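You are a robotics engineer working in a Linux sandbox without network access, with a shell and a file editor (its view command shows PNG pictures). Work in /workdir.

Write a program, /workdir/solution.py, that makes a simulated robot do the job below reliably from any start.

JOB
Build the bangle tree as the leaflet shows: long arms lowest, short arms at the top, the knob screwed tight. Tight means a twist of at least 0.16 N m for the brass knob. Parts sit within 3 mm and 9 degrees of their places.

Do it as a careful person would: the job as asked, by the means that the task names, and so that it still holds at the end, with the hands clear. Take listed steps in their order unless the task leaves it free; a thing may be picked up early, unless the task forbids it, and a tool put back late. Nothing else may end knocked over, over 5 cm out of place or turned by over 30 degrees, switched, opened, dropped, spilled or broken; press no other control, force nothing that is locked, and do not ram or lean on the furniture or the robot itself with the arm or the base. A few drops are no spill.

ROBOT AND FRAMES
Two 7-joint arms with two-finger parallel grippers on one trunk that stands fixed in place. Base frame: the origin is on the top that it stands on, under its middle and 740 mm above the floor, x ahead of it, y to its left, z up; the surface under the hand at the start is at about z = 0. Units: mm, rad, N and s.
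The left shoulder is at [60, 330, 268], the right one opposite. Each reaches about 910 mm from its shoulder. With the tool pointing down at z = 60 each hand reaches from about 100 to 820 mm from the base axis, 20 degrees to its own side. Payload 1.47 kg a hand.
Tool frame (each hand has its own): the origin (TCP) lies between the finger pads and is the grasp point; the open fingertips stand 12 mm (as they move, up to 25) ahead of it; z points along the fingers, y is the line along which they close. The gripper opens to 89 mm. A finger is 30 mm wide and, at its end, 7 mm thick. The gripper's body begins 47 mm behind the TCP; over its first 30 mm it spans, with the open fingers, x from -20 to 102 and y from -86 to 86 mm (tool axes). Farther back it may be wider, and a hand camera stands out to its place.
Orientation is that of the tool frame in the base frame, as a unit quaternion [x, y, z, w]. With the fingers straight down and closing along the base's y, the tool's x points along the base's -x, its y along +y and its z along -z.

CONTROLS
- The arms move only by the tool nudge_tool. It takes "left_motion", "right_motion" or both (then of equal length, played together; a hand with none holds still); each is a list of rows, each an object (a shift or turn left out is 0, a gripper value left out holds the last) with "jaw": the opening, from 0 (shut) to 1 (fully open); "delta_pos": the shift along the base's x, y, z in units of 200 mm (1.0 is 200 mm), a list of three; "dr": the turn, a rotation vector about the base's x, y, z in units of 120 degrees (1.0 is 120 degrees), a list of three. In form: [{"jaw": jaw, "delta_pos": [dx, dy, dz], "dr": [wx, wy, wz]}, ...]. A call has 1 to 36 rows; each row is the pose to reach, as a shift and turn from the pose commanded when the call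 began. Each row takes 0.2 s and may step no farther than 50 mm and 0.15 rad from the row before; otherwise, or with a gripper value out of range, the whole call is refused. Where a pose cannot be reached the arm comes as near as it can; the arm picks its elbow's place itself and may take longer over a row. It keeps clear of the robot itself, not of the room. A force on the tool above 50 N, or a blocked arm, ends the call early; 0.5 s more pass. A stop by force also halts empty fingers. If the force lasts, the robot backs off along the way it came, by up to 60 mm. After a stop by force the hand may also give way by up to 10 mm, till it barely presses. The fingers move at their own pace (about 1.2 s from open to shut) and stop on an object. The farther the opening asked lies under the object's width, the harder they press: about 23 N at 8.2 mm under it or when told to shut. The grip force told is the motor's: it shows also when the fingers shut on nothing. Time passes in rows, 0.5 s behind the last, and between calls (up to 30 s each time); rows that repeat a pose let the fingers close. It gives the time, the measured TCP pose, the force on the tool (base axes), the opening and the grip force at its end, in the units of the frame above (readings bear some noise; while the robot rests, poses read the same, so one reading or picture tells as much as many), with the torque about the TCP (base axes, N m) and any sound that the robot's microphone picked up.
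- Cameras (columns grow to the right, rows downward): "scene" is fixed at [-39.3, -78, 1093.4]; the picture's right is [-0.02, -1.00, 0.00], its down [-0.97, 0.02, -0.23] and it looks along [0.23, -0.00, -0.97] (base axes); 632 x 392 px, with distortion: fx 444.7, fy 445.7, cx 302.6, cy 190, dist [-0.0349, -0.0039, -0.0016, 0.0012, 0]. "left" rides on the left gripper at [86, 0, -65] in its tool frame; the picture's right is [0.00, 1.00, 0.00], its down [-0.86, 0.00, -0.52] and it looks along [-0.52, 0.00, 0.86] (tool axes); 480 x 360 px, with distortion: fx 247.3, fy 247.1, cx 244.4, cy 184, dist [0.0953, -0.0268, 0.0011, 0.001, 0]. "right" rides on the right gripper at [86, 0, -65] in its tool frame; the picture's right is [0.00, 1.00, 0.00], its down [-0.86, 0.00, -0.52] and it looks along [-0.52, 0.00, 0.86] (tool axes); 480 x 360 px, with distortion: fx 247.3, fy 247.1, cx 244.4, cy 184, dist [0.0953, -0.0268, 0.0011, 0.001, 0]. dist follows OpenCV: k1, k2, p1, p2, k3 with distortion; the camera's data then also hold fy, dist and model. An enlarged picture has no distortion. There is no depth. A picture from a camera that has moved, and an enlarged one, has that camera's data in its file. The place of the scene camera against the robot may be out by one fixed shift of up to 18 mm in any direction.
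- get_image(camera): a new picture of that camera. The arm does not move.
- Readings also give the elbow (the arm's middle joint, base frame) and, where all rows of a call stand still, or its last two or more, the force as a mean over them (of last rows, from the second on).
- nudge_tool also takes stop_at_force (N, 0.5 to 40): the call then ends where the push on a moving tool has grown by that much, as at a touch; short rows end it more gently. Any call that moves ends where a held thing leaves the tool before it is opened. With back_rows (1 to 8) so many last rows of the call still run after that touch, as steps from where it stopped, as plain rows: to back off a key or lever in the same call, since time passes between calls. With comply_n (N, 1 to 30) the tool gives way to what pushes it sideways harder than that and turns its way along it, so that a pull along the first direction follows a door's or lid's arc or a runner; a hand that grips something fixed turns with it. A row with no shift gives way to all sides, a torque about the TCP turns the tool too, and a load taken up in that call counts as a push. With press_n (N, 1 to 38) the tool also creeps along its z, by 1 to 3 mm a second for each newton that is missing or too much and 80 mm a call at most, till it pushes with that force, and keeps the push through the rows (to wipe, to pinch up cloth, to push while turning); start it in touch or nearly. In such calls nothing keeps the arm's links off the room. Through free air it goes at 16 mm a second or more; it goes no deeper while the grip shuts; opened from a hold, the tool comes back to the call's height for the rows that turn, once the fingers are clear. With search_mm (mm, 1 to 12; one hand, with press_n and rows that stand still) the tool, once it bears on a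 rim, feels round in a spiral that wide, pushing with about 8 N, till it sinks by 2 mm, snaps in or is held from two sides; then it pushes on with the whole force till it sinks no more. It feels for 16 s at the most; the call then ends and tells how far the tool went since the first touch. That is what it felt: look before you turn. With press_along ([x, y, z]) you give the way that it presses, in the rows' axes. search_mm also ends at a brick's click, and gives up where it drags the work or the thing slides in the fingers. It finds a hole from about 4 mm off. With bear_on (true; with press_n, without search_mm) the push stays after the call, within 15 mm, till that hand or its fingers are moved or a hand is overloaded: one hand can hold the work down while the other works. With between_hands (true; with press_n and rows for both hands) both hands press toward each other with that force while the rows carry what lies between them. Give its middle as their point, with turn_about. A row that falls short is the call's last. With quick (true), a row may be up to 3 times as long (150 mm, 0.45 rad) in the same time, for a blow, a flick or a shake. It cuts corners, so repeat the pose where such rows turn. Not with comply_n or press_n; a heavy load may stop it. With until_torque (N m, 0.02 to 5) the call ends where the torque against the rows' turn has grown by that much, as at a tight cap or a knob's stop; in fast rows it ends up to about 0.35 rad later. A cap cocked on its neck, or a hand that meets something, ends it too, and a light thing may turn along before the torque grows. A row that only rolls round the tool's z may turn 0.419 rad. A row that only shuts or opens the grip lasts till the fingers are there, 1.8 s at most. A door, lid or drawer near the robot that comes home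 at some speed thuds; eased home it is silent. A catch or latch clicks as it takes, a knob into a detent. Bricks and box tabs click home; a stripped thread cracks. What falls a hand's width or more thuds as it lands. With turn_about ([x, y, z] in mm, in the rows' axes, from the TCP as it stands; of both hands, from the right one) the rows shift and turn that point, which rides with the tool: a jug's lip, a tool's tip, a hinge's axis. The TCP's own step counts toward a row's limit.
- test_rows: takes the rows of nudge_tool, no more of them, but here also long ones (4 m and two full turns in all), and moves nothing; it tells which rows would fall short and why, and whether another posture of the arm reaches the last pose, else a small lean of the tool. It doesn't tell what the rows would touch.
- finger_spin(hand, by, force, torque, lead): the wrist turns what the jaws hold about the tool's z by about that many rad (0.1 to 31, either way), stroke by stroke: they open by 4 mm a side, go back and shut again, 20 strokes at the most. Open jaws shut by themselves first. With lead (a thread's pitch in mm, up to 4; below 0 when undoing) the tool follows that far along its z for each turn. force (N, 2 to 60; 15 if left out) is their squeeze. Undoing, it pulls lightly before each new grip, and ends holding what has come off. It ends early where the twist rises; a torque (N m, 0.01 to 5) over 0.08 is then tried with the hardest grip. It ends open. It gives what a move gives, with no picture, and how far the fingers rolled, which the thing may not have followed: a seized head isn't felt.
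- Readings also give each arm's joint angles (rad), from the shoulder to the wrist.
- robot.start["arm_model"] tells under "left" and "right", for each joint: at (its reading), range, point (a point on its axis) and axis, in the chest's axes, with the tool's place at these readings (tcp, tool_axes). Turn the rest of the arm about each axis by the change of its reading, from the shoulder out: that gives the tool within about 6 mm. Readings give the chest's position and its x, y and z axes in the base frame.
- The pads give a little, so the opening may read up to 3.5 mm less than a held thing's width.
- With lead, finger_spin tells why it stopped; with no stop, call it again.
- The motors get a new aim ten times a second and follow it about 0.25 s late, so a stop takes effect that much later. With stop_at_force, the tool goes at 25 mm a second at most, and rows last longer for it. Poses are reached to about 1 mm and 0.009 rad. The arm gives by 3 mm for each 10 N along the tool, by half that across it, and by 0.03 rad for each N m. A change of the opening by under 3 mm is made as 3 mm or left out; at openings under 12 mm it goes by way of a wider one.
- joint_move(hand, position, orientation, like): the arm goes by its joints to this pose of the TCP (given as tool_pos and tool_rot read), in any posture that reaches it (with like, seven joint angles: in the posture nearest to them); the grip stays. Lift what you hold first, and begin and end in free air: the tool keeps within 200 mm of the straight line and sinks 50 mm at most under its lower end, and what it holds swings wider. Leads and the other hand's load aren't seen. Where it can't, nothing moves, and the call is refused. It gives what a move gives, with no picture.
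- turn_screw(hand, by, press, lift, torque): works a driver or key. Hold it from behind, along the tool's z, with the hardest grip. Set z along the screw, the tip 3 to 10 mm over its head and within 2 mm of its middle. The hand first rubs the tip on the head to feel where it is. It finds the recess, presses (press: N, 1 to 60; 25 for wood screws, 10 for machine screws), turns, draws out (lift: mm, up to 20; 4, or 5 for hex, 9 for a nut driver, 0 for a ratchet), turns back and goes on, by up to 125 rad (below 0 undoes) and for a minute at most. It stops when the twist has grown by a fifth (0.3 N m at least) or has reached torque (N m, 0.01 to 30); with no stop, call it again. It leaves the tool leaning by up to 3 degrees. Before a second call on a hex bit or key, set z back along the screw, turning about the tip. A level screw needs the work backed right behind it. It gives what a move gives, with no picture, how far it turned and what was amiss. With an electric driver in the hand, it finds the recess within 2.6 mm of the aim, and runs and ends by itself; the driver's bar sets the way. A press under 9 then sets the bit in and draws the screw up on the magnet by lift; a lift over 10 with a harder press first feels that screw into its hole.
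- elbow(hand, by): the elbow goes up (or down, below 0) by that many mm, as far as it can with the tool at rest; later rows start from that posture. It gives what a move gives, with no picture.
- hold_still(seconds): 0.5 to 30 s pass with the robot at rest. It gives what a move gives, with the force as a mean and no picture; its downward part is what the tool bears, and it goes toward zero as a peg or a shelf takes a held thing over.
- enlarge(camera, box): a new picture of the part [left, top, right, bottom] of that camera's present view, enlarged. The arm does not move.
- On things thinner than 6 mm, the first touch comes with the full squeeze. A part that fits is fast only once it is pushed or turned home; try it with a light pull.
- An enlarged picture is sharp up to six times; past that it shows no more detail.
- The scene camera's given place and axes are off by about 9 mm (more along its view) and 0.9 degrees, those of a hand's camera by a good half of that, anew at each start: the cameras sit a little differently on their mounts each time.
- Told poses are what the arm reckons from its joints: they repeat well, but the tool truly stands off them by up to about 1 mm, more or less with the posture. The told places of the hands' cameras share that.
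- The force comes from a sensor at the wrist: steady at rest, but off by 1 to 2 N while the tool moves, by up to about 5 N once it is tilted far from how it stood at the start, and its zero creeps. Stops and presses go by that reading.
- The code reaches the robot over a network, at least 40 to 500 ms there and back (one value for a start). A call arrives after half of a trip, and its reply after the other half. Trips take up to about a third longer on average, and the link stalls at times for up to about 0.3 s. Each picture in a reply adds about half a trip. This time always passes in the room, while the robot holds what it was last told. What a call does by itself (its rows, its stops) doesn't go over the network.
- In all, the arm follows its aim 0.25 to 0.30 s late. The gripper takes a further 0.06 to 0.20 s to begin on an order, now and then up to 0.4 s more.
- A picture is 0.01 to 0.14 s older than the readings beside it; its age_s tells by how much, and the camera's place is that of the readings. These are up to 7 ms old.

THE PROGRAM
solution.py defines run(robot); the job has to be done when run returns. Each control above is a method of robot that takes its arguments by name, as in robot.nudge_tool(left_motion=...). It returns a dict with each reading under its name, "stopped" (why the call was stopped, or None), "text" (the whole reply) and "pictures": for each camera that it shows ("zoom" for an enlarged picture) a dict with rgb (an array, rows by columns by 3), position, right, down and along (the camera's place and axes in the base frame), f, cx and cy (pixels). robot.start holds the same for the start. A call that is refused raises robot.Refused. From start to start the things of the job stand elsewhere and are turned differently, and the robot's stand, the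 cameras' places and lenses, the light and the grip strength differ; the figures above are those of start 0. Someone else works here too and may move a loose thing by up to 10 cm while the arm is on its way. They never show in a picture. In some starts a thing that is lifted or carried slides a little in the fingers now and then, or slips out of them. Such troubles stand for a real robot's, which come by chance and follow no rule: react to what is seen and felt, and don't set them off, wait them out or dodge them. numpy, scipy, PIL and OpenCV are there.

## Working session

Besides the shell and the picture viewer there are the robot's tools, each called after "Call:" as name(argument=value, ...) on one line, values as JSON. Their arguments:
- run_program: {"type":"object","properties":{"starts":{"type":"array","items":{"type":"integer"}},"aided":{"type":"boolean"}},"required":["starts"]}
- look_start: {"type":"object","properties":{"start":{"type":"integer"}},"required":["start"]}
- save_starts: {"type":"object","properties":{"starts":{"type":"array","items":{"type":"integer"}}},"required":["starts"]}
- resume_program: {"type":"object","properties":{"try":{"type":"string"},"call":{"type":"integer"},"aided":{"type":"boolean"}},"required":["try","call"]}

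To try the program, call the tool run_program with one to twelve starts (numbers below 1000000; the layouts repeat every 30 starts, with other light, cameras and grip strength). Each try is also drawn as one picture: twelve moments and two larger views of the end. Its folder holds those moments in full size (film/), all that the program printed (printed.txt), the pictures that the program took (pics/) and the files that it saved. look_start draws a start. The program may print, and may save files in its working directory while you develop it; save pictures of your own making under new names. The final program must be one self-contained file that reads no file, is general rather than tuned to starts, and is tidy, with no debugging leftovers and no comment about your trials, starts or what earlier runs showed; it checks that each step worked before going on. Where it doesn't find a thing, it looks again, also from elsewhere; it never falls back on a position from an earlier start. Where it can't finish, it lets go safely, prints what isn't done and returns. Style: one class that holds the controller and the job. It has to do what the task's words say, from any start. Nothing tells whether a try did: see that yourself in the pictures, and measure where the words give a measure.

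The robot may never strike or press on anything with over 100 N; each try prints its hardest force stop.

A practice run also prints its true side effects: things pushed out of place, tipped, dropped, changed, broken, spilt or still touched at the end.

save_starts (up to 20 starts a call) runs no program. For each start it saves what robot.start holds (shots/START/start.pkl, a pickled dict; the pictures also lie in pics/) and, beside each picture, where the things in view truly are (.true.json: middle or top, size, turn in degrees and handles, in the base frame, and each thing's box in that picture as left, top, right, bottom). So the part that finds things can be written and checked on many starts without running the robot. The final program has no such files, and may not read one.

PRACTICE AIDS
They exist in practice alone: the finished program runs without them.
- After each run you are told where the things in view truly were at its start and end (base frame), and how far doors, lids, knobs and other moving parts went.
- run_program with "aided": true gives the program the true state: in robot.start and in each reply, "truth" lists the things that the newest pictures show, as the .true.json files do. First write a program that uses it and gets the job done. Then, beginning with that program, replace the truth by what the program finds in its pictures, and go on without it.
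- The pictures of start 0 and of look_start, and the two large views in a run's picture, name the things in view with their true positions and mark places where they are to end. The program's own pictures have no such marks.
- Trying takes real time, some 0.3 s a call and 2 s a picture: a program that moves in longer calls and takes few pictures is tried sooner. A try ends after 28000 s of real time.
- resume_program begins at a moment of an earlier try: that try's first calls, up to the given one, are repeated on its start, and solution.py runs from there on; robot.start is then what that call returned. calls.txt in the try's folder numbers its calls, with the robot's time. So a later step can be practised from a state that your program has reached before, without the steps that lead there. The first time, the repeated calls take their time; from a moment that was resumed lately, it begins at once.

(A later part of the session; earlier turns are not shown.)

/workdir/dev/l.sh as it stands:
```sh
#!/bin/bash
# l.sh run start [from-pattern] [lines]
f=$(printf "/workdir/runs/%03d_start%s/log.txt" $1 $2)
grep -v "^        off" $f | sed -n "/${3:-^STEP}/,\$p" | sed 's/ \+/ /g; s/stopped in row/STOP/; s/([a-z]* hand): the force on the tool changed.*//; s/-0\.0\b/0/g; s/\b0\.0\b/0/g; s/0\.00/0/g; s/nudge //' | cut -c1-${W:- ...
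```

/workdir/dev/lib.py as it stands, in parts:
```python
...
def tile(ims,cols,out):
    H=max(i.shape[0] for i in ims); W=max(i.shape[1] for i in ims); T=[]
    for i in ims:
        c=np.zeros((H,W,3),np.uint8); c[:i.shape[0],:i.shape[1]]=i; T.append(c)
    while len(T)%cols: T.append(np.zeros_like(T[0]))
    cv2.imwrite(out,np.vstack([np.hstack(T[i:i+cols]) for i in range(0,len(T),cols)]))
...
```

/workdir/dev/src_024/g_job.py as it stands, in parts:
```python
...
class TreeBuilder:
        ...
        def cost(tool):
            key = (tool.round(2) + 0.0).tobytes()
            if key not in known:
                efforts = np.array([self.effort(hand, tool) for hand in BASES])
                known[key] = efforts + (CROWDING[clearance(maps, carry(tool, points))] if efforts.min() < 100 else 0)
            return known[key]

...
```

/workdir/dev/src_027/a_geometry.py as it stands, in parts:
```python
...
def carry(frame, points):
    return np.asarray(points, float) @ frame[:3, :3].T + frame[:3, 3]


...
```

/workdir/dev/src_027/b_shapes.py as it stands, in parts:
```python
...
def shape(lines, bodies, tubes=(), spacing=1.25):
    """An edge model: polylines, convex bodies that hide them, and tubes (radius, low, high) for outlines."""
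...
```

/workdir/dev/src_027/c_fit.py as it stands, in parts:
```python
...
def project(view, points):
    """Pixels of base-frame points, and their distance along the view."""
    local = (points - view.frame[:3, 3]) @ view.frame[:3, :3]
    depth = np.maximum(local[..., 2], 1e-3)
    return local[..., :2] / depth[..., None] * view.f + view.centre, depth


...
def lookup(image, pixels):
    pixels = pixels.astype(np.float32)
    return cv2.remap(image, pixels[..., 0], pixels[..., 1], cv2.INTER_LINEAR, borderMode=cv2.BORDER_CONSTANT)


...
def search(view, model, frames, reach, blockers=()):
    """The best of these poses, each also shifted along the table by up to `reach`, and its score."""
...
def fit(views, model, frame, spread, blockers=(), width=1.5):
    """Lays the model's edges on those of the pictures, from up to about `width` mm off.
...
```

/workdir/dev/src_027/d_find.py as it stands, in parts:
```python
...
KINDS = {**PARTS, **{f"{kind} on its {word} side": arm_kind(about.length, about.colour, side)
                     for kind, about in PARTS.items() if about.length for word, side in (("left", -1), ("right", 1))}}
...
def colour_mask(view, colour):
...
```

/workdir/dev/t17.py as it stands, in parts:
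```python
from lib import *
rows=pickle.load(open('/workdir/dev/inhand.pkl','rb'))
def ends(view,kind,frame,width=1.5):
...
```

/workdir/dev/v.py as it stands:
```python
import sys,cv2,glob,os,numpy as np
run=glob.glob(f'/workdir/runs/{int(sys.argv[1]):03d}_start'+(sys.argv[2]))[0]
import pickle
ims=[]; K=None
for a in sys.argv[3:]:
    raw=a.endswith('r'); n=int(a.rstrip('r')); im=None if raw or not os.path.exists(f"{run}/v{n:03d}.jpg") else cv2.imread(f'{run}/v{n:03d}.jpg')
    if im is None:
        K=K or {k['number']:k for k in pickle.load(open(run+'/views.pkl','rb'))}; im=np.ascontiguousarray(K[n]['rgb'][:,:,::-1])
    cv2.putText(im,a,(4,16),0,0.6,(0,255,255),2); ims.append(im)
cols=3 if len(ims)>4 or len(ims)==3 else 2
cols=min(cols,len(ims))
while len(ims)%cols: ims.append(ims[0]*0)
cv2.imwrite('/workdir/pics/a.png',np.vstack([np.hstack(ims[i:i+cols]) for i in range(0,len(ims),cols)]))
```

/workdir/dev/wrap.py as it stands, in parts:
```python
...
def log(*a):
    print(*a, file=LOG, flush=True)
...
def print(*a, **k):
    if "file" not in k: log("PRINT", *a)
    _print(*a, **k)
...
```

View /workdir/pics/a.png

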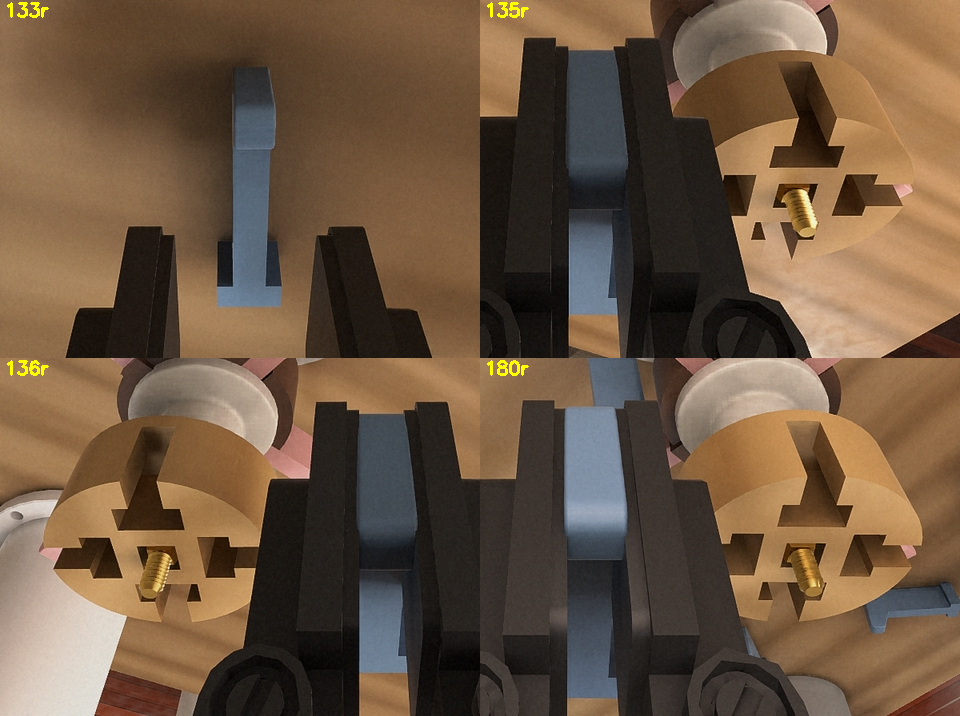

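```bash
cd /workdir && cat > dev/t18.py <<'EOF'
from lib import *
rows=pickle.load(open('/workdir/dev/inhand.pkl','rb'))
ims=[]
def prof(view,kind,frame):
    A=KINDS[kind]
    pts=carry(frame,A.shape.corners*(1,0,1)); uv,d=project(view,pts)
    i,j=uv[:,1].argmin(),uv[:,1].argmax(); u=(uv[j]-uv[i])/norm(uv[j]-uv[i])
    line=np.linspace(uv[i]-u*5*view.f/d[i],uv[j]+u*5*view.f/d[j],300)
    inner=[(norm(uv[k]-line[0])/norm(line[-1]-line[0])*299) for k in (i,j)]
    rgb=lookup(view.rgb,line[None])[0]; m=lookup(colour_mask(view,A.colour).astype(np.float32),line[None])[0]
    im=np.zeros((9,300,3),np.uint8); im[:5]=np.clip(rgb[:,::-1]*1.5,0,255); im[5:8]=(m*255)[:,None]
    for k in inner: im[:8,int(round(k))]=(0,0,255)
    return im
for r in rows[::2]:
    v=Record(**r['view'],fields={}); im=np.zeros((18,660,3),np.uint8); im[:,60:]=cv2.resize(prof(v,r['kind'],r['frame']),None,fx=2,fy=2,interpolation=cv2.INTER_NEAREST)
    cv2.putText(im,'%d/%d'%(r['s'],r['n']),(0,13),0,0.42,(0,255,255),1); ims.append(im)
tile(ims,2,'/workdir/pics/a.png')
EOF
cd dev && python3 t18.py
```

```text
(no output)
```

View /workdir/pics/a.png

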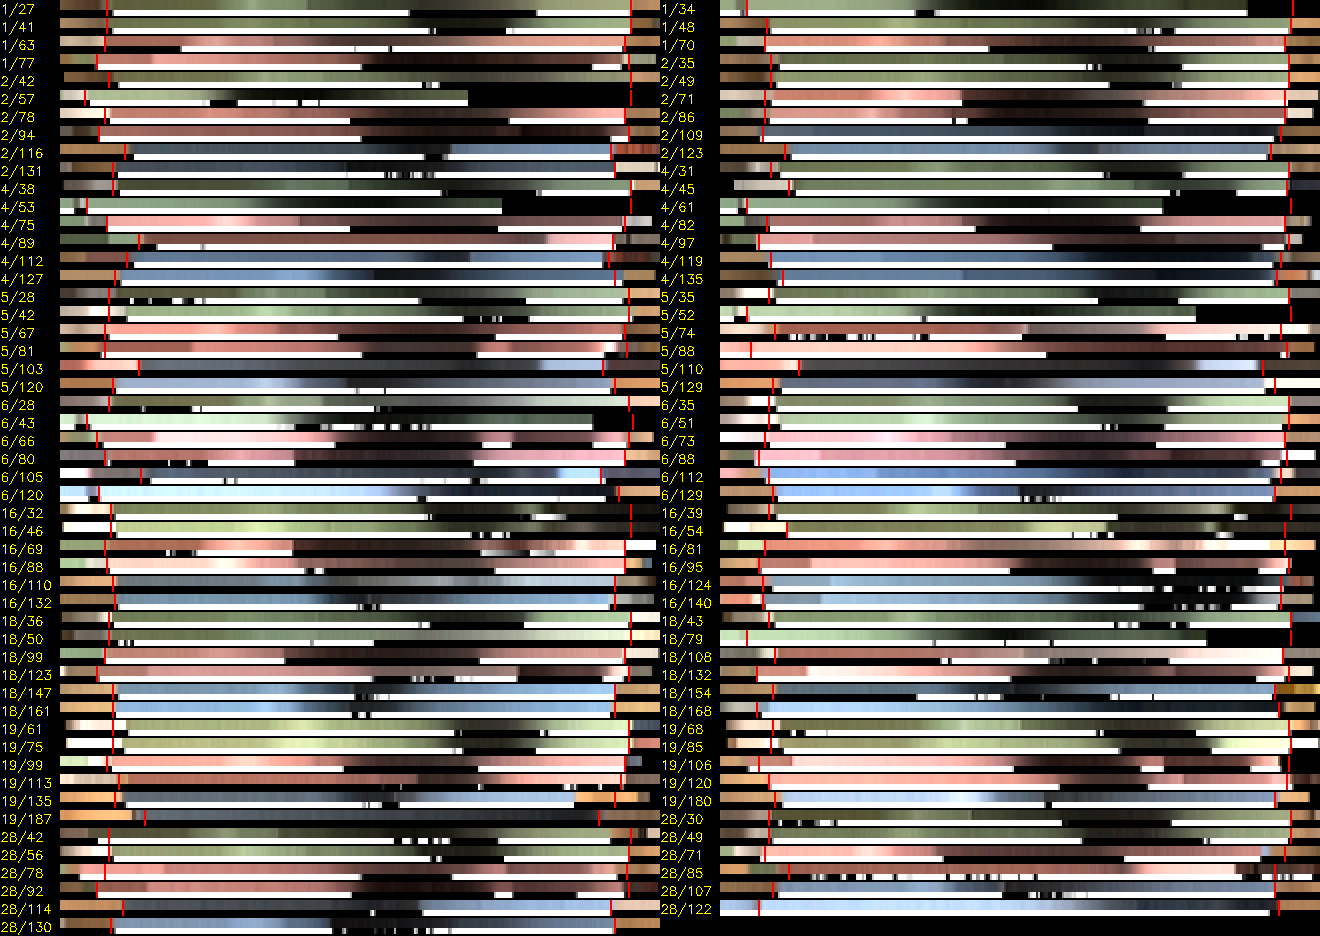

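```bash
cd /workdir && grep -h "PRINT Setback" runs/02[2-7]*/log.txt | cut -c1-130 | sed 's/[0-9]\+/N/g' | sort | uniq -c | sort -rn | head -40; echo; for f in runs/02[2-7]*/log.txt; do awk -v f=$f '/^STEP/{s=$0} /^  plan/{p=$0} /thud|left the|slipped|no longer/{if($0!~/PRINT/){print f, s; print "   ", substr(p,1,150); print "   ", substr($0,1,220)}}' $f; done | sed 's/ \+/ /g'
```

```text
     41 PRINT Setback: the medium arm has shifted in the fingers
     24 PRINT Setback: the left hand fell short
     23 PRINT Setback: the tree isn't where it was
     18 PRINT Setback: there is no way past the camera's pole
     15 PRINT Setback: the foot isn't where it was
     14 PRINT Setback: the knob isn't where it was
     11 PRINT Setback: no way was found to bring a long arm to its place
     10 PRINT Setback: no way was found to bring a medium arm to its place
      8 PRINT Setback: the foot is nowhere to be seen
      6 PRINT Setback: the right hand would fall short
      6 PRINT Setback: the medium arm isn't where it was
      6 PRINT Setback: the dish isn't where it was
      5 PRINT Setback: there is no place to put the medium arm down
      4 PRINT Setback: the medium arm doesn't go into its place
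      3 PRINT Setback: the right hand was stopped: stopped in row N (right hand): the held thing left the tool; the commanded pose is now
      3 PRINT Setback: the long arm has shifted in the fingers
      3 PRINT Setback: the long arm doesn't go into its place
      3 PRINT Setback: the left hand would fall short
      2 PRINT Setback: the short arm isn't in its place
      2 PRINT Setback: the right hand didn't get there: stopped in row N (right hand): the held thing left the tool; the commanded pose is
      2 PRINT Setback: the dish has shifted in the fingers
      1 PRINT Setback: the spool doesn't go into its place
      1 PRINT Setback: the right hand was stopped: stopped in row N (right hand): the held thing left the tool; the commanded pose is now 
      1 PRINT Setback: the right hand didn't get there: stopped in row N (right hand): the arm was blocked (forearm on something outside)
      1 PRINT Setback: the right hand didn't get there: it fell short
      1 PRINT Setback: the medium arm met something on the table
      1 PRINT Setback: the long arm met something on the table
      1 PRINT Setback: the long arm isn't where it was
      1 PRINT Setback: the left hand didn't get there: stopped in row N (left hand): the held thing left the tool; the commanded pose is 
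      1 PRINT Setback: the fingers missed the short arm
      1 PRINT Setback: the fingers missed the pale hub
      1 PRINT Setback: the fingers missed the long arm
      1 PRINT Setback: the fingers met something at the long arm on its left side
      1 PRINT Setback: the dark hub has shifted in the fingers

runs/022_start13/log.txt STEP ('knob', 186, 0) t 139.5 call 53
 plan knob right cost 2.5 take [487.6 -553.7 30.1|-75.0 0.0 180.0] give [201.8 -491.3 216.1|-78.9 0.0 180.0] cpu 0.2
 t193.8 r finge 0 [203.6 -489.6 212.3|-48.6 1.1 179.5] F [ 0.3 0.1 -0.3] o 0.0 j3 -0.0 j7 0.1 e 482 heard: thud|fingers rolled: 2.618|strokes: 2|stopped: the grip shut on nothing
runs/024_start13/log.txt STEP 1 pale hub t 314.5 call 134
 plan pale hub right tree cost 1.5 take [209.7 -191.5 28.2|7.4 40.0 180.0] give [351.0 -521.2 84.2|-47.5 40.0 180.0]
 t334.2 r nudge 18 [351.8 -351.0 163.7|-26.5 39.9 -179.9] F [-0.2 0.2 -0.4] o 24.8 j3 1.5 j7 -0.5 e 448 stopped in row 11 (right hand): the held thing left the tool
runs/024_start13/log.txt STEP 7 dark hub t 821.3 call 420
 plan dark hub right tree cost 2.2 take [109.7 -628.4 28.2|-143.6 40.0 180.0] give [355.2 -515.5 138.2|-17.5 40.0 180.0]
 t841.1 r nudge 25 [220.1 -608.2 129.5|-90.0 39.8 179.9] F [-0.3 0.3 -0.1] o 13.7 j3 -0.8 j7 0.1 e 542 stopped in row 13 (right hand): the held thing left the tool
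runs/024_start3/log.txt STEP 9 medium arm t 745.2 call 442
 plan medium arm right tree cost 2.8 take [340.1 -22.7 27.2|-87.6 0.0 180.0] give [192.6 -573.0 141.2|-61.7 0.0 180.0]
 t788.6 r nudge 21 [389.1 -99.3 241.4|-85.1 -0.4 -179.9] F [ 0.6 -1.5 -0.2] o 0.0 j3 0.4 j7 2.0 e 564 heard: thud|stopped in row 17 (right hand): the held thing left the tool
runs/024_start3/log.txt STEP 10 medium arm t 1065.8 call 676
 plan medium arm right tree cost 5.8 take [173.5 -194.0 31.4|1.2 24.0 180.0] give [159.2 -658.6 145.4|-151.8 24.0 180.0]
 t1155.7 r nudge 36 [295.2 -199.8 102.0|1.2 24.3 179.9] F [ 0.9 -1.9 -0.2] o 0.0 j3 -0.1 j7 0.3 e 565 stopped in row 29 (right hand): the held thing left the tool
runs/024_start9/log.txt STEP 5 long arm t 467.2 call 278
 plan long arm right tree cost 7.1 take [342.2 -263.0 31.7|93.0 -30.0 180.0] give [323.6 -426.2 91.7|-72.4 -30.0 180.0]
 t489.1 r nudge 29 [347.6 -293.7 80.0|63.9 -29.8 179.8] F [ 0.5 -1.3 0.2] o 0.0 j3 -1.0 j7 -1.3 e 520 stopped in row 9 (right hand): the held thing left the tool
runs/027_start16/log.txt STEP 9 medium arm t 645.7 call 531
 plan medium arm right fit cost 1.6 take [145.2 -4.2 27.2|-5.3 0.0 180.0] give [397.5 -186.1 141.2|-51.4 0.0 180.0]
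 t660.3 r nudge 15 [250.1 -40.0 110.8|-21.2 0.2 -179.7] F [-0.2 1. -0.2] o 0.0 j3 1.3 j7 0.6 e 440 stopped in row 6 (right hand): the held thing left the tool
runs/027_start18/log.txt STEP 6 spool t 914.7 call 609
 plan spool right fit cost 7.1 take [264.1 -598.9 29.0|-15.0 32.0 180.0] give [376.2 -284.2 107.0|-7.9 32.0 180.0]
 t987.0 r nudge 1 [332.6 -523.1 62.3|-15.0 32.3 179.9] F [ 0.5 -0.1 0.3] o 13.9 j3 2.0 j7 2.2 e 375 stopped in row 1 (right hand): the held thing left the tool
runs/027_start19/log.txt STEP 15 short arm t 1710.9 call 1361
 plan short arm right fit cost 4.2 take [59.2 -155.4 31.4|38.6 24.0 180.0] give [414.6 -296.2 199.4|30.7 24.0 180.0]
 t1813.3 r nudge 36 [375.3 -540.0 68.0|-51.8 22.6 -179.9] F [ 1. -0.3 -1. ] o 8.0 j3 -0.0 j7 0.2 e 540 heard: thud
runs/027_start28/log.txt STEP 3 long arm t 413.3 call 260
 plan long arm right fit cost 2.9 take [371.2 160.9 29.9|-2.3 12.0 180.0] give [333.3 -67.5 89.9|-26.1 12.0 180.0]
 t428.9 r nudge 15 [368.9 74.1 126.6|-10.8 12.2 -179.7] F [ 0.1 0. -0.1] o 0.0 j3 1.0 j7 1.3 e 502 stopped in row 8 (right hand): the held thing left the tool
runs/027_start28/log.txt STEP 18 knob t 1335.7 call 1012
 plan knob left fit cost 2.7 take [379.9 -180.0 30.0|-90.0 0.0 -180.0] give [276.5 -39.1 216.0|-25.9 0.0 180.0]
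 t1352.8 l nudge 18 [328.2 -111.1 239.4|-58.2 -0.0 180.0] F [ 0.1 -0.9 -0.4] o 0.0 j3 1.3 j7 0.3 e 530 heard: thud|stopped in row 12 (left hand): the held thing left the tool
```

```bash
cd /workdir && W=170 dev/l.sh 27 18 "^STEP 18" 62
```

```text
STEP 18 knob t 1925.6 call 1368
 plan knob right fit cost 2.5 take [180.2 -620.3 30.0|-60.2 0 180.0] give [365.1 -283.5 216.0|6.6 0 180.0]
 t1928.6 r 1 [389.5 -239.1 269.7|59.8 8.3 179.8] F [ 0. 0.1 -0.6] o 43.2 j3 0.4 j7 -0.8 e 555 
 t1934.0 r 21 [178.7 -620.2 84.7|-60.3 -0.1 -180.0] F [ 0.2 0.3 -0.6] o 43.2 j3 -0.1 j7 -0.1 e 565 
 fit [173] ['knob'] share 0.76 n 174 (-0.31 0.01 -0.20|0.02 0.02 -0) [179.9 -621.3 -0.2|-0.2 0 0]
 t1937.8 r 3 [179.1 -621.4 65.1|-60.2 -0.2 -179.9] F [ 0.2 0.3 -0.3] o 43.2 j3 -0.1 j7 -0.1 e 566 
 t1940.6 r 8 [179.4 -621.3 29.5|-60.2 0.1 -179.7] F [ 0.3 0.3 -0.9] o 43.2 j3 -0.1 j7 -0.1 e 563 
 t1942.3 r 1 [179.4 -621.3 29.6|-60.2 0.1 -179.7] F [ 0.8 0.3 -0.6] o 29.3 j3 -0.1 j7 -0.1 e 563 
 t1945.9 r 12 [294.6 -411.4 44.6|-60.7 0.4 -179.2] F [-2.6 -6.8 -0.5] o 29.3 j3 0.3 j7 0.5 e 559 
 t1951.0 r 19 [363.9 -283.1 239.9|7.0 -0.2 179.8] F [ 0.1 0.3 -2. ] o 29.3 j3 0.3 j7 -0.1 e 538 
 t1953.0 r 4 [358.4 -228.7 239.2|7.0 0.3 179.8] F [ 0.2 0. -2. ] o 29.3 j3 0.4 j7 0 e 539 
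 fit [174] ['knob'] share 0.79 n 104 (-0.28 -0.32 0.41|0 -0.02 -0) [359.4 -229.7 209.9|67.0 0.4 0.2]
 t1957.0 r 5 [371.4 -338.9 240.1|6.5 0 179.8] F [ 0.2 0.4 -1.8] o 29.3 j3 0.2 j7 -0.2 e 542 
 fit [175] ['knob'] share 0.77 n 101 (0.03 -0.04 0.10|-0.01 -0.01 -0) [372.0 -338.9 210.7|66.5 0.1 -0.2]
 fit [174, 175] ['pale hub'] share 0.14 n 72 (-0.19 -0.24 -0.12|0.01 0.01 0.19) [364.8 -283.7 163.9|-21.5 0 0]
PRINT Setback: the tree isn't where it was
 t1961.9 r 7 [371.3 -337.9 269.8|6.5 -0.1 179.8] F [ 0.1 0.2 -1.9] o 29.3 j3 0.2 j7 -0.2 e 540 
 t1966.4 r 14 [179.9 -621.6 240.5|-60.2 0.1 -180.0] F [ 0.1 0.4 -1.8] o 29.3 j3 -0.3 j7 0 e 542 
 t1974.7 r 36 [180.3 -621.2 63.7|-60.0 0.1 -180.0] F [ 0.1 0. -1.6] o 29.3 j3 -0.4 j7 0 e 565 
 t1976.5 r 3 [180.0 -621.2 49.6|-60.1 0.1 -180.0] F [-0.1 0.4 -1.8] o 29.3 j3 -0.4 j7 -0.1 e 565 
 t1980.3 r 12 [180.3 -620.6 29.5|-60.1 0.1 -180.0] F [ 0. 0.2 -0.4] o 28.8 j3 -0.4 j7 -0.1 e 563 STOP 12 
 t1981.5 r 1 [180.3 -620.6 29.4|-60.1 0.1 -180.0] F [ 0.1 0.1 -0.7] o 38.4 j3 -0.4 j7 -0.1 e 563 
 t1983.3 r 3 [179.8 -620.9 59.4|-60.0 0.1 -180.0] F [ 0. 0.3 -0.7] o 38.4 j3 -0.4 j7 0 e 565 
 t1985.0 r 1 [179.7 -620.8 59.4|-60.0 0.1 -180.0] F [ 0. 0.1 -0.9] o 13.2 j3 -0.4 j7 0 e 565 
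 t1990.1 r 17 [345.4 -248.4 240.0|-60.2 -30.8 -179.9] F [ 0.6 0.2 -0.6] o 13.2 j3 0.8 j7 1.3 e 476 
 fit [176] ['foot'] share 0.89 n 85 (-0.92 -0.68 -0.33|-0.15 0.23 0) [368.0 -276.8 -0.3|66.6 0.2 -0.2]
 t1994.9 r 5 [347.4 -242.1 260.3|-60.2 -30.9 -179.8] F [ 0.5 0.4 -0.5] o 13.2 j3 0.8 j7 1.3 e 475 
 fit [177, 178] [] share 0.67 n 917 (0.08 0.38 -0.07|0.02 0.07 -0.50) [367.7 -276.4 -0.1|68.1 0.1 0]
 t2007.3 r 7 [364.4 -299.4 239.7|-80.2 -30.9 -180.0] F [ 0.3 0.3 -0.5] o 13.2 j3 0.9 j7 1.5 e 494 
STEP 18 knob t 2008.7 call 1423
 plan knob right fit cost 2.5 take [180.2 -621.2 30.0|-45.1 0 180.0] give [367.7 -276.4 216.0|23.1 0 180.0]
 t2016.4 r 1 [364.0 -299.2 240.5|-80.2 -30.9 -180.0] F [ 0.4 0.3 -0.5] o 43.2 j3 0.9 j7 1.5 e 494 
 t2020.6 r 15 [180.5 -621.8 84.5|-45.0 -0.2 180.0] F [-0.1 0.3 -0.7] o 43.2 j3 -0.4 j7 -0.2 e 563 
 fit [180] ['knob'] share 0.79 n 179 (-0.38 0.10 -0.08|0 0 -0) [179.8 -620.0 -0.1|-0.1 0 0]
 t2024.3 r 3 [180.3 -620.1 65.2|-44.9 -0.2 179.8] F [-0.1 0. -0.6] o 43.2 j3 -0.5 j7 -0.3 e 564 
 t2027.0 r 8 [179.4 -620.3 30.2|-45.3 0 -179.9] F [ 0.1 0.1 -0.8] o 43.2 j3 -0.5 j7 -0.3 e 563 
 t2028.7 r 1 [179.3 -620.2 30.2|-45.4 0 -179.9] F [ 0.1 0.5 -0.1] o 28.3 j3 -0.5 j7 -0.3 e 563 
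 t2032.3 r 12 [298.3 -404.5 45.6|-45.9 0.2 -179.0] F [-4.3 -9.1 2.6] o 28.3 j3 0 j7 0.4 e 561 
 t2037.4 r 19 [367.0 -275.7 239.5|23.3 0 179.7] F [ 0.1 -0.1 -2. ] o 28.3 j3 0.1 j7 -0.3 e 544 
 t2039.5 r 4 [344.8 -225.6 239.7|23.3 0.1 179.7] F [ 0.3 0.2 -1.9] o 28.3 j3 0.2 j7 -0.1 e 539 
 fit [181] ['knob'] share 0.86 n 96 (-0.41 -0.23 -0.04|-0 -0.01 0) [346.6 -226.4 209.6|68.2 0.4 -0.2]
 t2043.6 r 5 [388.7 -327.3 240.2|23.1 0.2 179.6] F [ 0.1 0.1 -1.7] o 28.3 j3 0 j7 -0.4 e 551 
 fit [182] ['knob'] share 0.81 n 90 (0 0.03 -0.06|-0.01 -0.01 -0) [388.9 -327.9 209.1|68.2 0.4 -0.2]
 fit [181, 182] ['pale hub'] share 0.16 n 76 (-0.02 -0.53 -0.55|0 0.02 -0.36) [367.5 -276.9 163.5|-20.6 0 0]
PRINT Setback: the tree isn't where it was
 t2048.2 r 7 [388.7 -327.4 269.6|23.2 0.2 179.6] F [-0.1 0.1 -1.8] o 28.3 j3 0 j7 -0.4 e 549 
 t2052.8 r 14 [180.0 -620.4 241.6|-45.0 0 -179.6] F [ 0. 0.1 -2.1] o 28.3 j3 -0.5 j7 -0.1 e 532 
 t2061.2 r 36 [179.8 -619.9 64.9|-45.0 -0.2 -179.9] F [ 0.1 -0.2 -1.7] o 28.3 j3 -0.7 j7 -0.2 e 562 
 t2063.0 r 3 [180.0 -619.9 50.0|-45.0 0.1 179.9] F [ 0.1 0. -1.8] o 28.3 j3 -0.7 j7 -0.2 e 564 
 t2066.6 r 11 [180.1 -620.0 29.9|-45.0 0 -179.9] F [-0.1 -0.4 -0.6] o 28.3 j3 -0.7 j7 -0.3 e 563 STOP 11 
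 t2068.1 r 1 [180.0 -620.0 29.8|-45.0 0 -179.9] F [ 0.1 0.2 -0.8] o 38.9 j3 -0.7 j7 -0.3 e 563 
 t2070.1 r 3 [180.4 -620.2 60.1|-45.0 0 180.0] F [ 0. 0. -0.7] o 38.9 j3 -0.7 j7 -0.2 e 563 
 t2071.5 r 1 [180.5 -620.2 60.0|-45.0 0 -179.9] F [ 0. 0.1 -1. ] o 13.7 j3 -0.7 j7 -0.2 e 563 
 t2076.6 r 17 [347.6 -241.5 239.3|-60.0 -30.7 -179.8] F [ 0.5 0.3 -0.6] o 13.7 j3 0.7 j7 1.5 e 498 
 fit [183] ['foot'] share 0.86 n 87 (0.30 -0.44 -0.32|0.02 0.19 -0) [370.8 -271.0 -0.3|68.1 0.2 0]
 t2081.5 r 5 [351.0 -236.1 260.3|-60.2 -31.3 180.0] F [ 0.6 0.4 -0.8] o 13.7 j3 0.7 j7 1.5 e 500 
 fit [184, 185] [] share 0.69 n 942 (-0.72 0.07 -0.07|-0.03 0.13 -0.18) [370.3 -270.7 -0.1|67.9 0.1 0]
 t2091.9 r 6 [368.3 -292.6 239.9|-60.3 -31.2 180.0] F [ 0.6 0.5 -0.7] o 13.7 j3 0.6 j7 1.4 e 504 
STEP 18 knob t 2093.2 call 1478
 plan knob right fit cost 2.5 take [179.9 -620.4 30.0|-30.0 0 180.0] give [370.3 -270.7 216.0|37.9 0 180.0]
 t2099.9 r 1 [368.5 -292.4 239.6|-60.4 -30.8 -179.8] F [ 0.3 0.3 -0.6] o 43.7 j3 0.6 j7 1.4 e 504 
 t2104.3 r 16 [179.5 -621.1 85.1|-30.1 0.2 -180.0] F [ 0.1 0.4 -0.7] o 43.7 j3 -0.7 j7 -0.4 e 558 
```

```bash
cd /workdir && python3 dev/v.py 27 18 174 175 181 182
```

```text
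(no output)
```

View /workdir/pics/a.png

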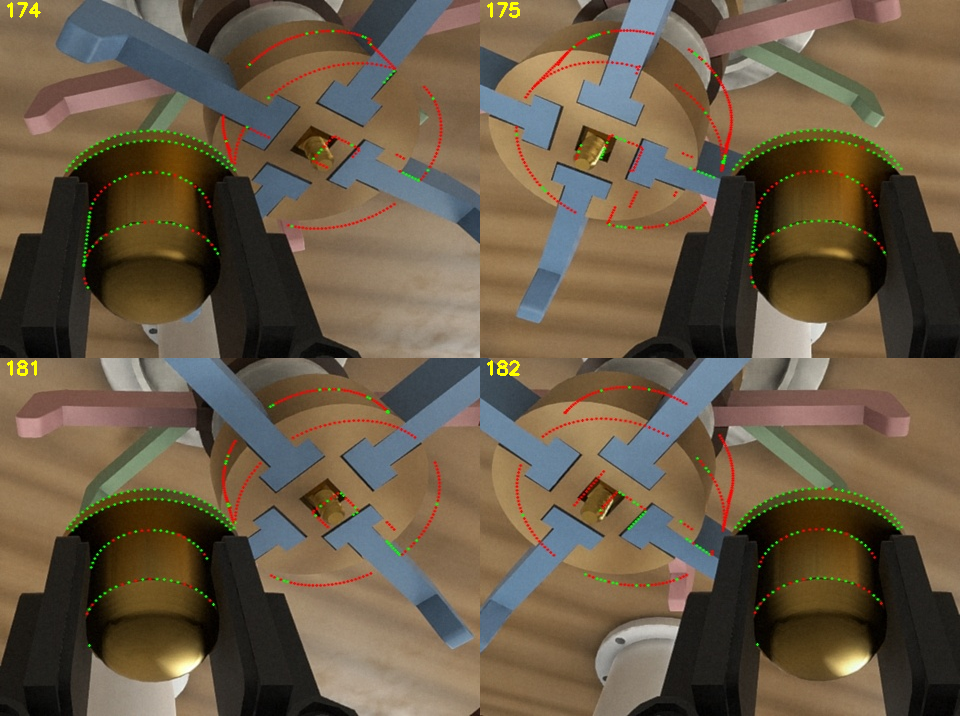

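```bash
cd /workdir && cat > dev/zstat.py <<'EOF'
import sys,re,glob,numpy as np
for n in sys.argv[1:]:
  for f in sorted(glob.glob('/workdir/runs/%03d_start*/log.txt'%int(n))):
    out={}
    for m in re.finditer(r"plan ([\w ]+?) (left|right) \w+ cost.*\n(?:.*\n){1,4}? +fit \[\d+\] \['[\w ]+'\] share (\S+) n \d+ \(.*\) \[\S+ \S+ (\S+)\|",open(f).read()):
        if float(m.group(3))>0.6: out.setdefault((m.group(2)[0],'arm' if 'arm' in m.group(1) else 'rnd'),[]).append(m.group(4))
    for k in sorted(out): print(f.split('/')[3][9:],*k,' '.join(out[k]))
EOF
python3 dev/zstat.py 27
```

```text
1 l arm -0.4 0.4
1 r arm 0.3 0.0 0.2 0.1 0.3
1 r rnd 1.1 0.9 0.9 0.9
16 l arm 0.2 0.5 -0.1 1.3 0.8 0.3
16 r arm 0.5 0.1 0.2 -0.1 0.2 0.5 0.3 0.3 -0.2 0.3 0.6
16 r rnd 0.8 1.0 0.9 0.8 1.0 0.7 0.5 0.6
18 l arm 0.3 1.4
18 r arm 3.0 1.7 0.1 0.2 -0.3 0.0 0.0 0.2 -0.0 -0.2 0.1 0.1 3.6 1.4 0.2 1.9 0.4 -0.0 0.5 -0.2 -0.2 0.1 0.1
18 r rnd 0.4 0.6 0.6 -0.6 0.8 0.3 0.6 0.3 0.5 -0.2 -0.1 -0.1
19 r arm 1.2 0.6 0.6 1.0 0.3 1.3 1.2 0.3 1.9 0.9 -0.1 0.2
19 r rnd 1.5 1.5 1.6 1.6 0.1 1.8 1.3 1.7 1.6
2 l arm 0.3 0.3 -0.3 -0.3 -0.6 0.1 -0.6 0.9 -0.4 -0.0
2 l rnd 0.2 0.3
2 r arm -0.4 -0.1 0.0 4.6 4.8 0.1 -0.0
2 r rnd 0.4 0.7 0.5 0.7 0.4 0.5 0.1 0.6
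28 l arm -0.0 0.4 -0.1 0.1 0.2 -0.1 0.7 1.1 -0.3 0.3 -0.4 -0.4 -0.4
28 l rnd 0.4 -0.1 0.0
28 r arm 1.3 0.2 0.2 0.1
28 r rnd 0.9 0.8 0.7 0.3 0.9
29 l arm 0.1 -0.1 -0.2 0.4
29 r arm 0.6 0.3 0.5 3.6 0.0 0.2 0.5 0.9
3 r arm -0.2 0.1 0.7 0.7 0.4 0.6 1.3 0.9 0.6
4 l arm 0.1 0.1 0.3 0.7 0.4 0.1 0.4 0.7 0.9 0.4 1.2 1.5 0.1 -0.4 0.8 0.6
4 l rnd 0.7 0.4
4 r arm 0.4
4 r rnd 0.7 0.7 0.9 0.8 1.0
5 l arm -0.4 -0.4 0.3 -0.5 2.0 -0.2 -0.0 0.9 -0.3 0.0 -0.1 0.1 1.8
5 l rnd -0.2
5 r arm 0.4 -0.1 -0.1 0.1 -0.3
5 r rnd 0.3 0.6 0.8 0.5 0.7 0.9 0.0
6 l arm 1.2 0.2 -0.8 -0.1 -0.4 -0.2 0.6 -0.2 0.4 -0.2 -0.0 -0.2 -0.5
6 r arm 3.5 0.0 0.1 1.0 1.1
6 r rnd 0.6 0.4 0.2 0.7 0.4 0.4 0.6 0.1 0.2
```

```bash
cd /workdir && cat > dev/zstat2.py <<'EOF'
import sys,re,glob,numpy as np
for n in sys.argv[1:]:
  for f in sorted(glob.glob('/workdir/runs/%03d_start*/log.txt'%int(n))):
    out={}
    for step in open(f).read().split('\nSTEP ')[1:]:
        m=re.search(r'plan (\w+) arm (\w+) fit',step)
        h=re.search(r"fit \[\d+, \d+\] \['\w+ hub'\] share (\S+) n \d+ \(\S+ \S+ (\S+)\|",step)
        a=re.search(r"fit \[\d+\] \['\w+ arm'\] share .*\) \[\S+ \S+ (\S+)\|",step)
        if m and h and a and float(h.group(1))>0.6: out.setdefault(m.group(2)[0],[]).append((float(h.group(2)),float(a.group(1))))
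    for k in sorted(out): o=np.array(out[k]); print(f.split('/')[3][9:],k,len(o),'hub z %.2f sd %.2f  arm z med %.2f'%(o[:,0].mean(),o[:,0].std(),np.median(o[:,1])))
EOF
python3 dev/zstat2.py 27
```

```text
1 l 2 hub z 0.22 sd 0.06  arm z med 0.00
1 r 5 hub z 0.75 sd 0.32  arm z med 0.20
16 l 3 hub z 0.53 sd 0.16  arm z med 0.50
16 r 9 hub z 0.68 sd 0.25  arm z med 0.30
18 r 12 hub z 0.19 sd 0.41  arm z med 0.10
19 r 10 hub z 1.46 sd 0.37  arm z med 0.75
2 l 6 hub z 0.05 sd 0.23  arm z med -0.15
2 r 5 hub z 0.37 sd 0.39  arm z med 0.00
28 l 9 hub z -0.15 sd 0.47  arm z med 0.10
28 r 2 hub z 0.50 sd 0.16  arm z med 0.15
4 l 10 hub z 0.66 sd 0.29  arm z med 0.40
4 r 1 hub z 0.29 sd 0.00  arm z med 0.40
5 l 8 hub z -0.27 sd 0.32  arm z med 0.15
5 r 4 hub z 0.14 sd 0.53  arm z med -0.10
6 l 8 hub z -0.17 sd 0.32  arm z med -0.05
6 r 4 hub z 0.03 sd 0.30  arm z med 0.55
```

```bash
cd /workdir && cat > dev/rstat.py <<'EOF'
import sys,re,glob,numpy as np
for n in sys.argv[1:]:
  out={}
  for f in sorted(glob.glob('/workdir/runs/%03d_start*/log.txt'%int(n))):
    for step in open(f).read().split('\nSTEP ')[1:]:
        m=re.search(r'plan (dish|spool|knob|\w+ hub) (\w+) fit.*give \[\S+ \S+ (\S+)\|\S+ (\S+)',step)
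        if not m: continue
        fits=re.findall(r"fit \[(\d+)\] \['%s'\] share (\S+) n (\d+) \((\S+) (\S+) (\S+)\|"%m.group(1),step)
        z0=float(m.group(3)); stops=[float(x)-z0 for x in re.findall(r'nudge \d+ \[\S+ \S+ (\S+)\|.*stopped in row',step)]
        if len(fits)>2: out.setdefault(m.group(1).split()[-1],[]).append('%s/%s L%.0f %s/%s z%s%s'%(f.split('/')[3][9:],fits[1][0],float(m.group(4)),fits[1][1][1:],fits[2][1][1:],fits[1][5][:-1],' s'+','.join('%.0f'%s for s in stops)))
  for k in out: print(k,' | '.join(out[k]))
EOF
python3 dev/rstat.py 27; grep -n "\['dish'\]" runs/027_start19/log.txt | sed 's/ \+/ /g' | cut -c1-130
```

```text
dish 1/18 L40 .86/.92 z0.3 s-0 | 16/18 L40 .82/.82 z0.1 s-0 | 18/24 L40 .84/.85 z-0.0 s0 | 19/24 L40 .75/.78 z0.0 s134,128,6,5,4,4,168,164,4,4,4,-13 | 19/52 L40 .81/.80 z0.1 s-0 | 2/26 L40 .72/.75 z-0.0 s0 | 28/21 L40 .87/.86 z0.1 s-0 | 4/22 L40 .89/.81 z-0.0 s-0 | 5/19 L40 .86/.89 z-0.0 s-1 | 6/19 L40 .68/.77 z-0.1 s0
hub 1/22 L40 .90/.84 z-0.0 s0 | 1/58 L32 .84/.83 z-0.0 s0 | 16/27 L40 .90/.87 z0.0 s-0 | 16/64 L40 .85/.84 z0.0 s-0 | 16/105 L24 .93/.92 z-0.3 s0 | 18/28 L40 .85/.90 z0.1 s-0 | 18/94 L40 .65/.69 z-0.1 s0 | 18/142 L24 .93/.91 z0.2 s0 | 19/56 L40 .87/.89 z-0.1 s-0 | 19/94 L40 .85/.90 z-0.1 s0 | 19/130 L32 .84/.87 z0.0 s-0 | 2/30 L40 .83/.82 z0.2 s73,0 | 2/66 L32 .68/.71 z0.4 s1 | 2/104 L0 .85/.84 z-0.1 s1 | 28/25 L40 .92/.91 z-0.3 s-0 | 28/66 L40 .85/.81 z-0.2 s1 | 28/102 L40 .82/.84 z-0.1 s0 | 4/26 L40 .86/.89 z-0.0 s0 | 4/70 L40 .81/.87 z0.3 s0 | 4/107 L15 .90/.91 z0.1 s1 | 5/23 L40 .88/.88 z-0.1 s-0 | 5/62 L40 .69/.71 z-0.3 s70,68,66,68,0 | 5/98 L15 .92/.93 z0.1 s0 | 6/23 L40 .81/.81 z-0.1 s124,0 | 6/61 L40 .83/.86 z0.2 s71,71,1 | 6/100 L15 .88/.83 z-0.1 s0
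spool 1/54 L32 .60/.64 z-0.1 s0 | 16/60 L32 .64/.69 z0.4 s0 | 16/101 L40 .53/.54 z0.0 s0 | 18/90 L32 .59/.62 z0.5 s0 | 18/138 L15 .76/.77 z-0.0 s0 | 19/90 L32 .60/.68 z0.4 s3 | 19/126 L0 .84/.83 z0.0 s0 | 2/62 L32 .53/.59 z0.0 s-0 | 2/100 L-20 .85/.86 z-0.2 s1 | 28/62 L32 .62/.63 z-0.1 s-0 | 28/98 L15 .82/.79 z0.2 s0 | 4/66 L32 .66/.65 z-0.1 s0 | 4/103 L15 .76/.79 z0.0 s0 | 5/58 L32 .54/.60 z0.1 s0 | 5/94 L40 .56/.61 z-0.5 s0 | 6/57 L32 .55/.56 z-0.6 s81,73,73,0 | 6/95 L40 .50/.48 z-0.3 s-0
knob 16/146 L0 .83/.85 z0.4 s7 | 18/174 L0 .79/.77 z0.4 s-186 | 18/181 L0 .86/.81 z-0.0 s-186 | 18/188 L0 .67/.74 z0.0 s7 | 2/137 L0 .69/.72 z0.1 s6 | 4/141 L0 .83/.85 z0.5 s6 | 5/135 L0 .77/.80 z-0.1 s7 | 6/135 L0 .75/.70 z-0.1 s7
62: fit [18] ['dish'] share 0.45 n 189 (1.20 -1.88 1.00|-0.01 -0.08 -0.00) [430.5 -501.6 1.0|0.0 -0.1 -0.0]
75: fit [23] ['dish'] share 0.97 n 393 (-1.39 -1.35 1.47|-0.15 -0.07 -0.00) [431.0 -503.6 1.5|0.0 -0.1 -0.1]
81: fit [24] ['dish'] share 0.75 n 165 (0.43 1.79 0.07|-0.38 0.49 0.00) [382.7 -282.7 209.5|90.4 0.4 -0.5]
83: fit [25] ['dish'] share 0.78 n 171 (0.22 -0.05 0.11|0.07 -0.11 -0.00) [328.2 -377.3 210.1|90.8 0.5 -0.2]
123: fit [26] ['dish'] share 0.41 n 95 (2.18 0.69 -3.68|-1.31 1.60 -0.00) [384.2 -280.0 206.1|90.5 1.4 -1.5]
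142: fit [31] ['dish'] share 0.97 n 390 (-0.72 -0.94 1.48|-0.16 -0.03 0.00) [432.1 -504.6 1.5|0.3 -0.0 -0.2]
165: fit [36] ['dish'] share 0.47 n 197 (1.55 -1.57 1.02|-0.00 -0.06 0.00) [418.9 -499.9 1.0|0.0 -0.1 -0.0]
178: fit [41] ['dish'] share 0.41 n 171 (-0.38 -0.02 -0.42|-0.03 -0.06 -0.00) [417.6 -506.6 -0.4|0.0 -0.1 -0.0]
191: fit [46] ['dish'] share 0.39 n 162 (0.47 -0.69 0.37|0.02 -0.08 0.00) [418.1 -498.0 0.4|-0.0 -0.1 0.0]
204: fit [51] ['dish'] share 0.97 n 397 (3.01 -2.45 1.62|-0.03 -0.16 0.00) [420.3 -501.5 1.6|-0.0 -0.2 -0.0]
210: fit [52] ['dish'] share 0.81 n 181 (0.25 -0.60 0.16|-0.17 -0.30 0.00) [356.9 -276.0 209.9|46.2 -0.2 -0.3]
212: fit [53] ['dish'] share 0.80 n 179 (0.36 -0.06 0.06|-0.03 -0.05 0.00) [360.0 -385.0 210.3|46.1 -0.7 -0.3]
224: fit [54] ['dish'] share 0.87 n 360 (-0.97 0.22 0.51|-0.05 -0.17 -0.00) [355.8 -330.3 16.5|46.3 -0.2 -0.1]
```

```bash
cd /workdir && python3 - <<'EOF'
import cv2,numpy as np
L=[(6,95),(6,96),(6,57),(16,101),(19,24),(19,52),(19,18),(19,41),(19,23)]
ims=[cv2.imread('runs/027_start%d/v%03d.jpg'%a) for a in L]
for i,a in zip(ims,L): cv2.putText(i,'%d/%d'%a,(4,16),0,0.6,(0,255,255),2)
cv2.imwrite('pics/a.png',np.vstack([np.hstack(ims[i:i+3]) for i in (0,3,6)]))
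EOF
```

```text
(no output)
```

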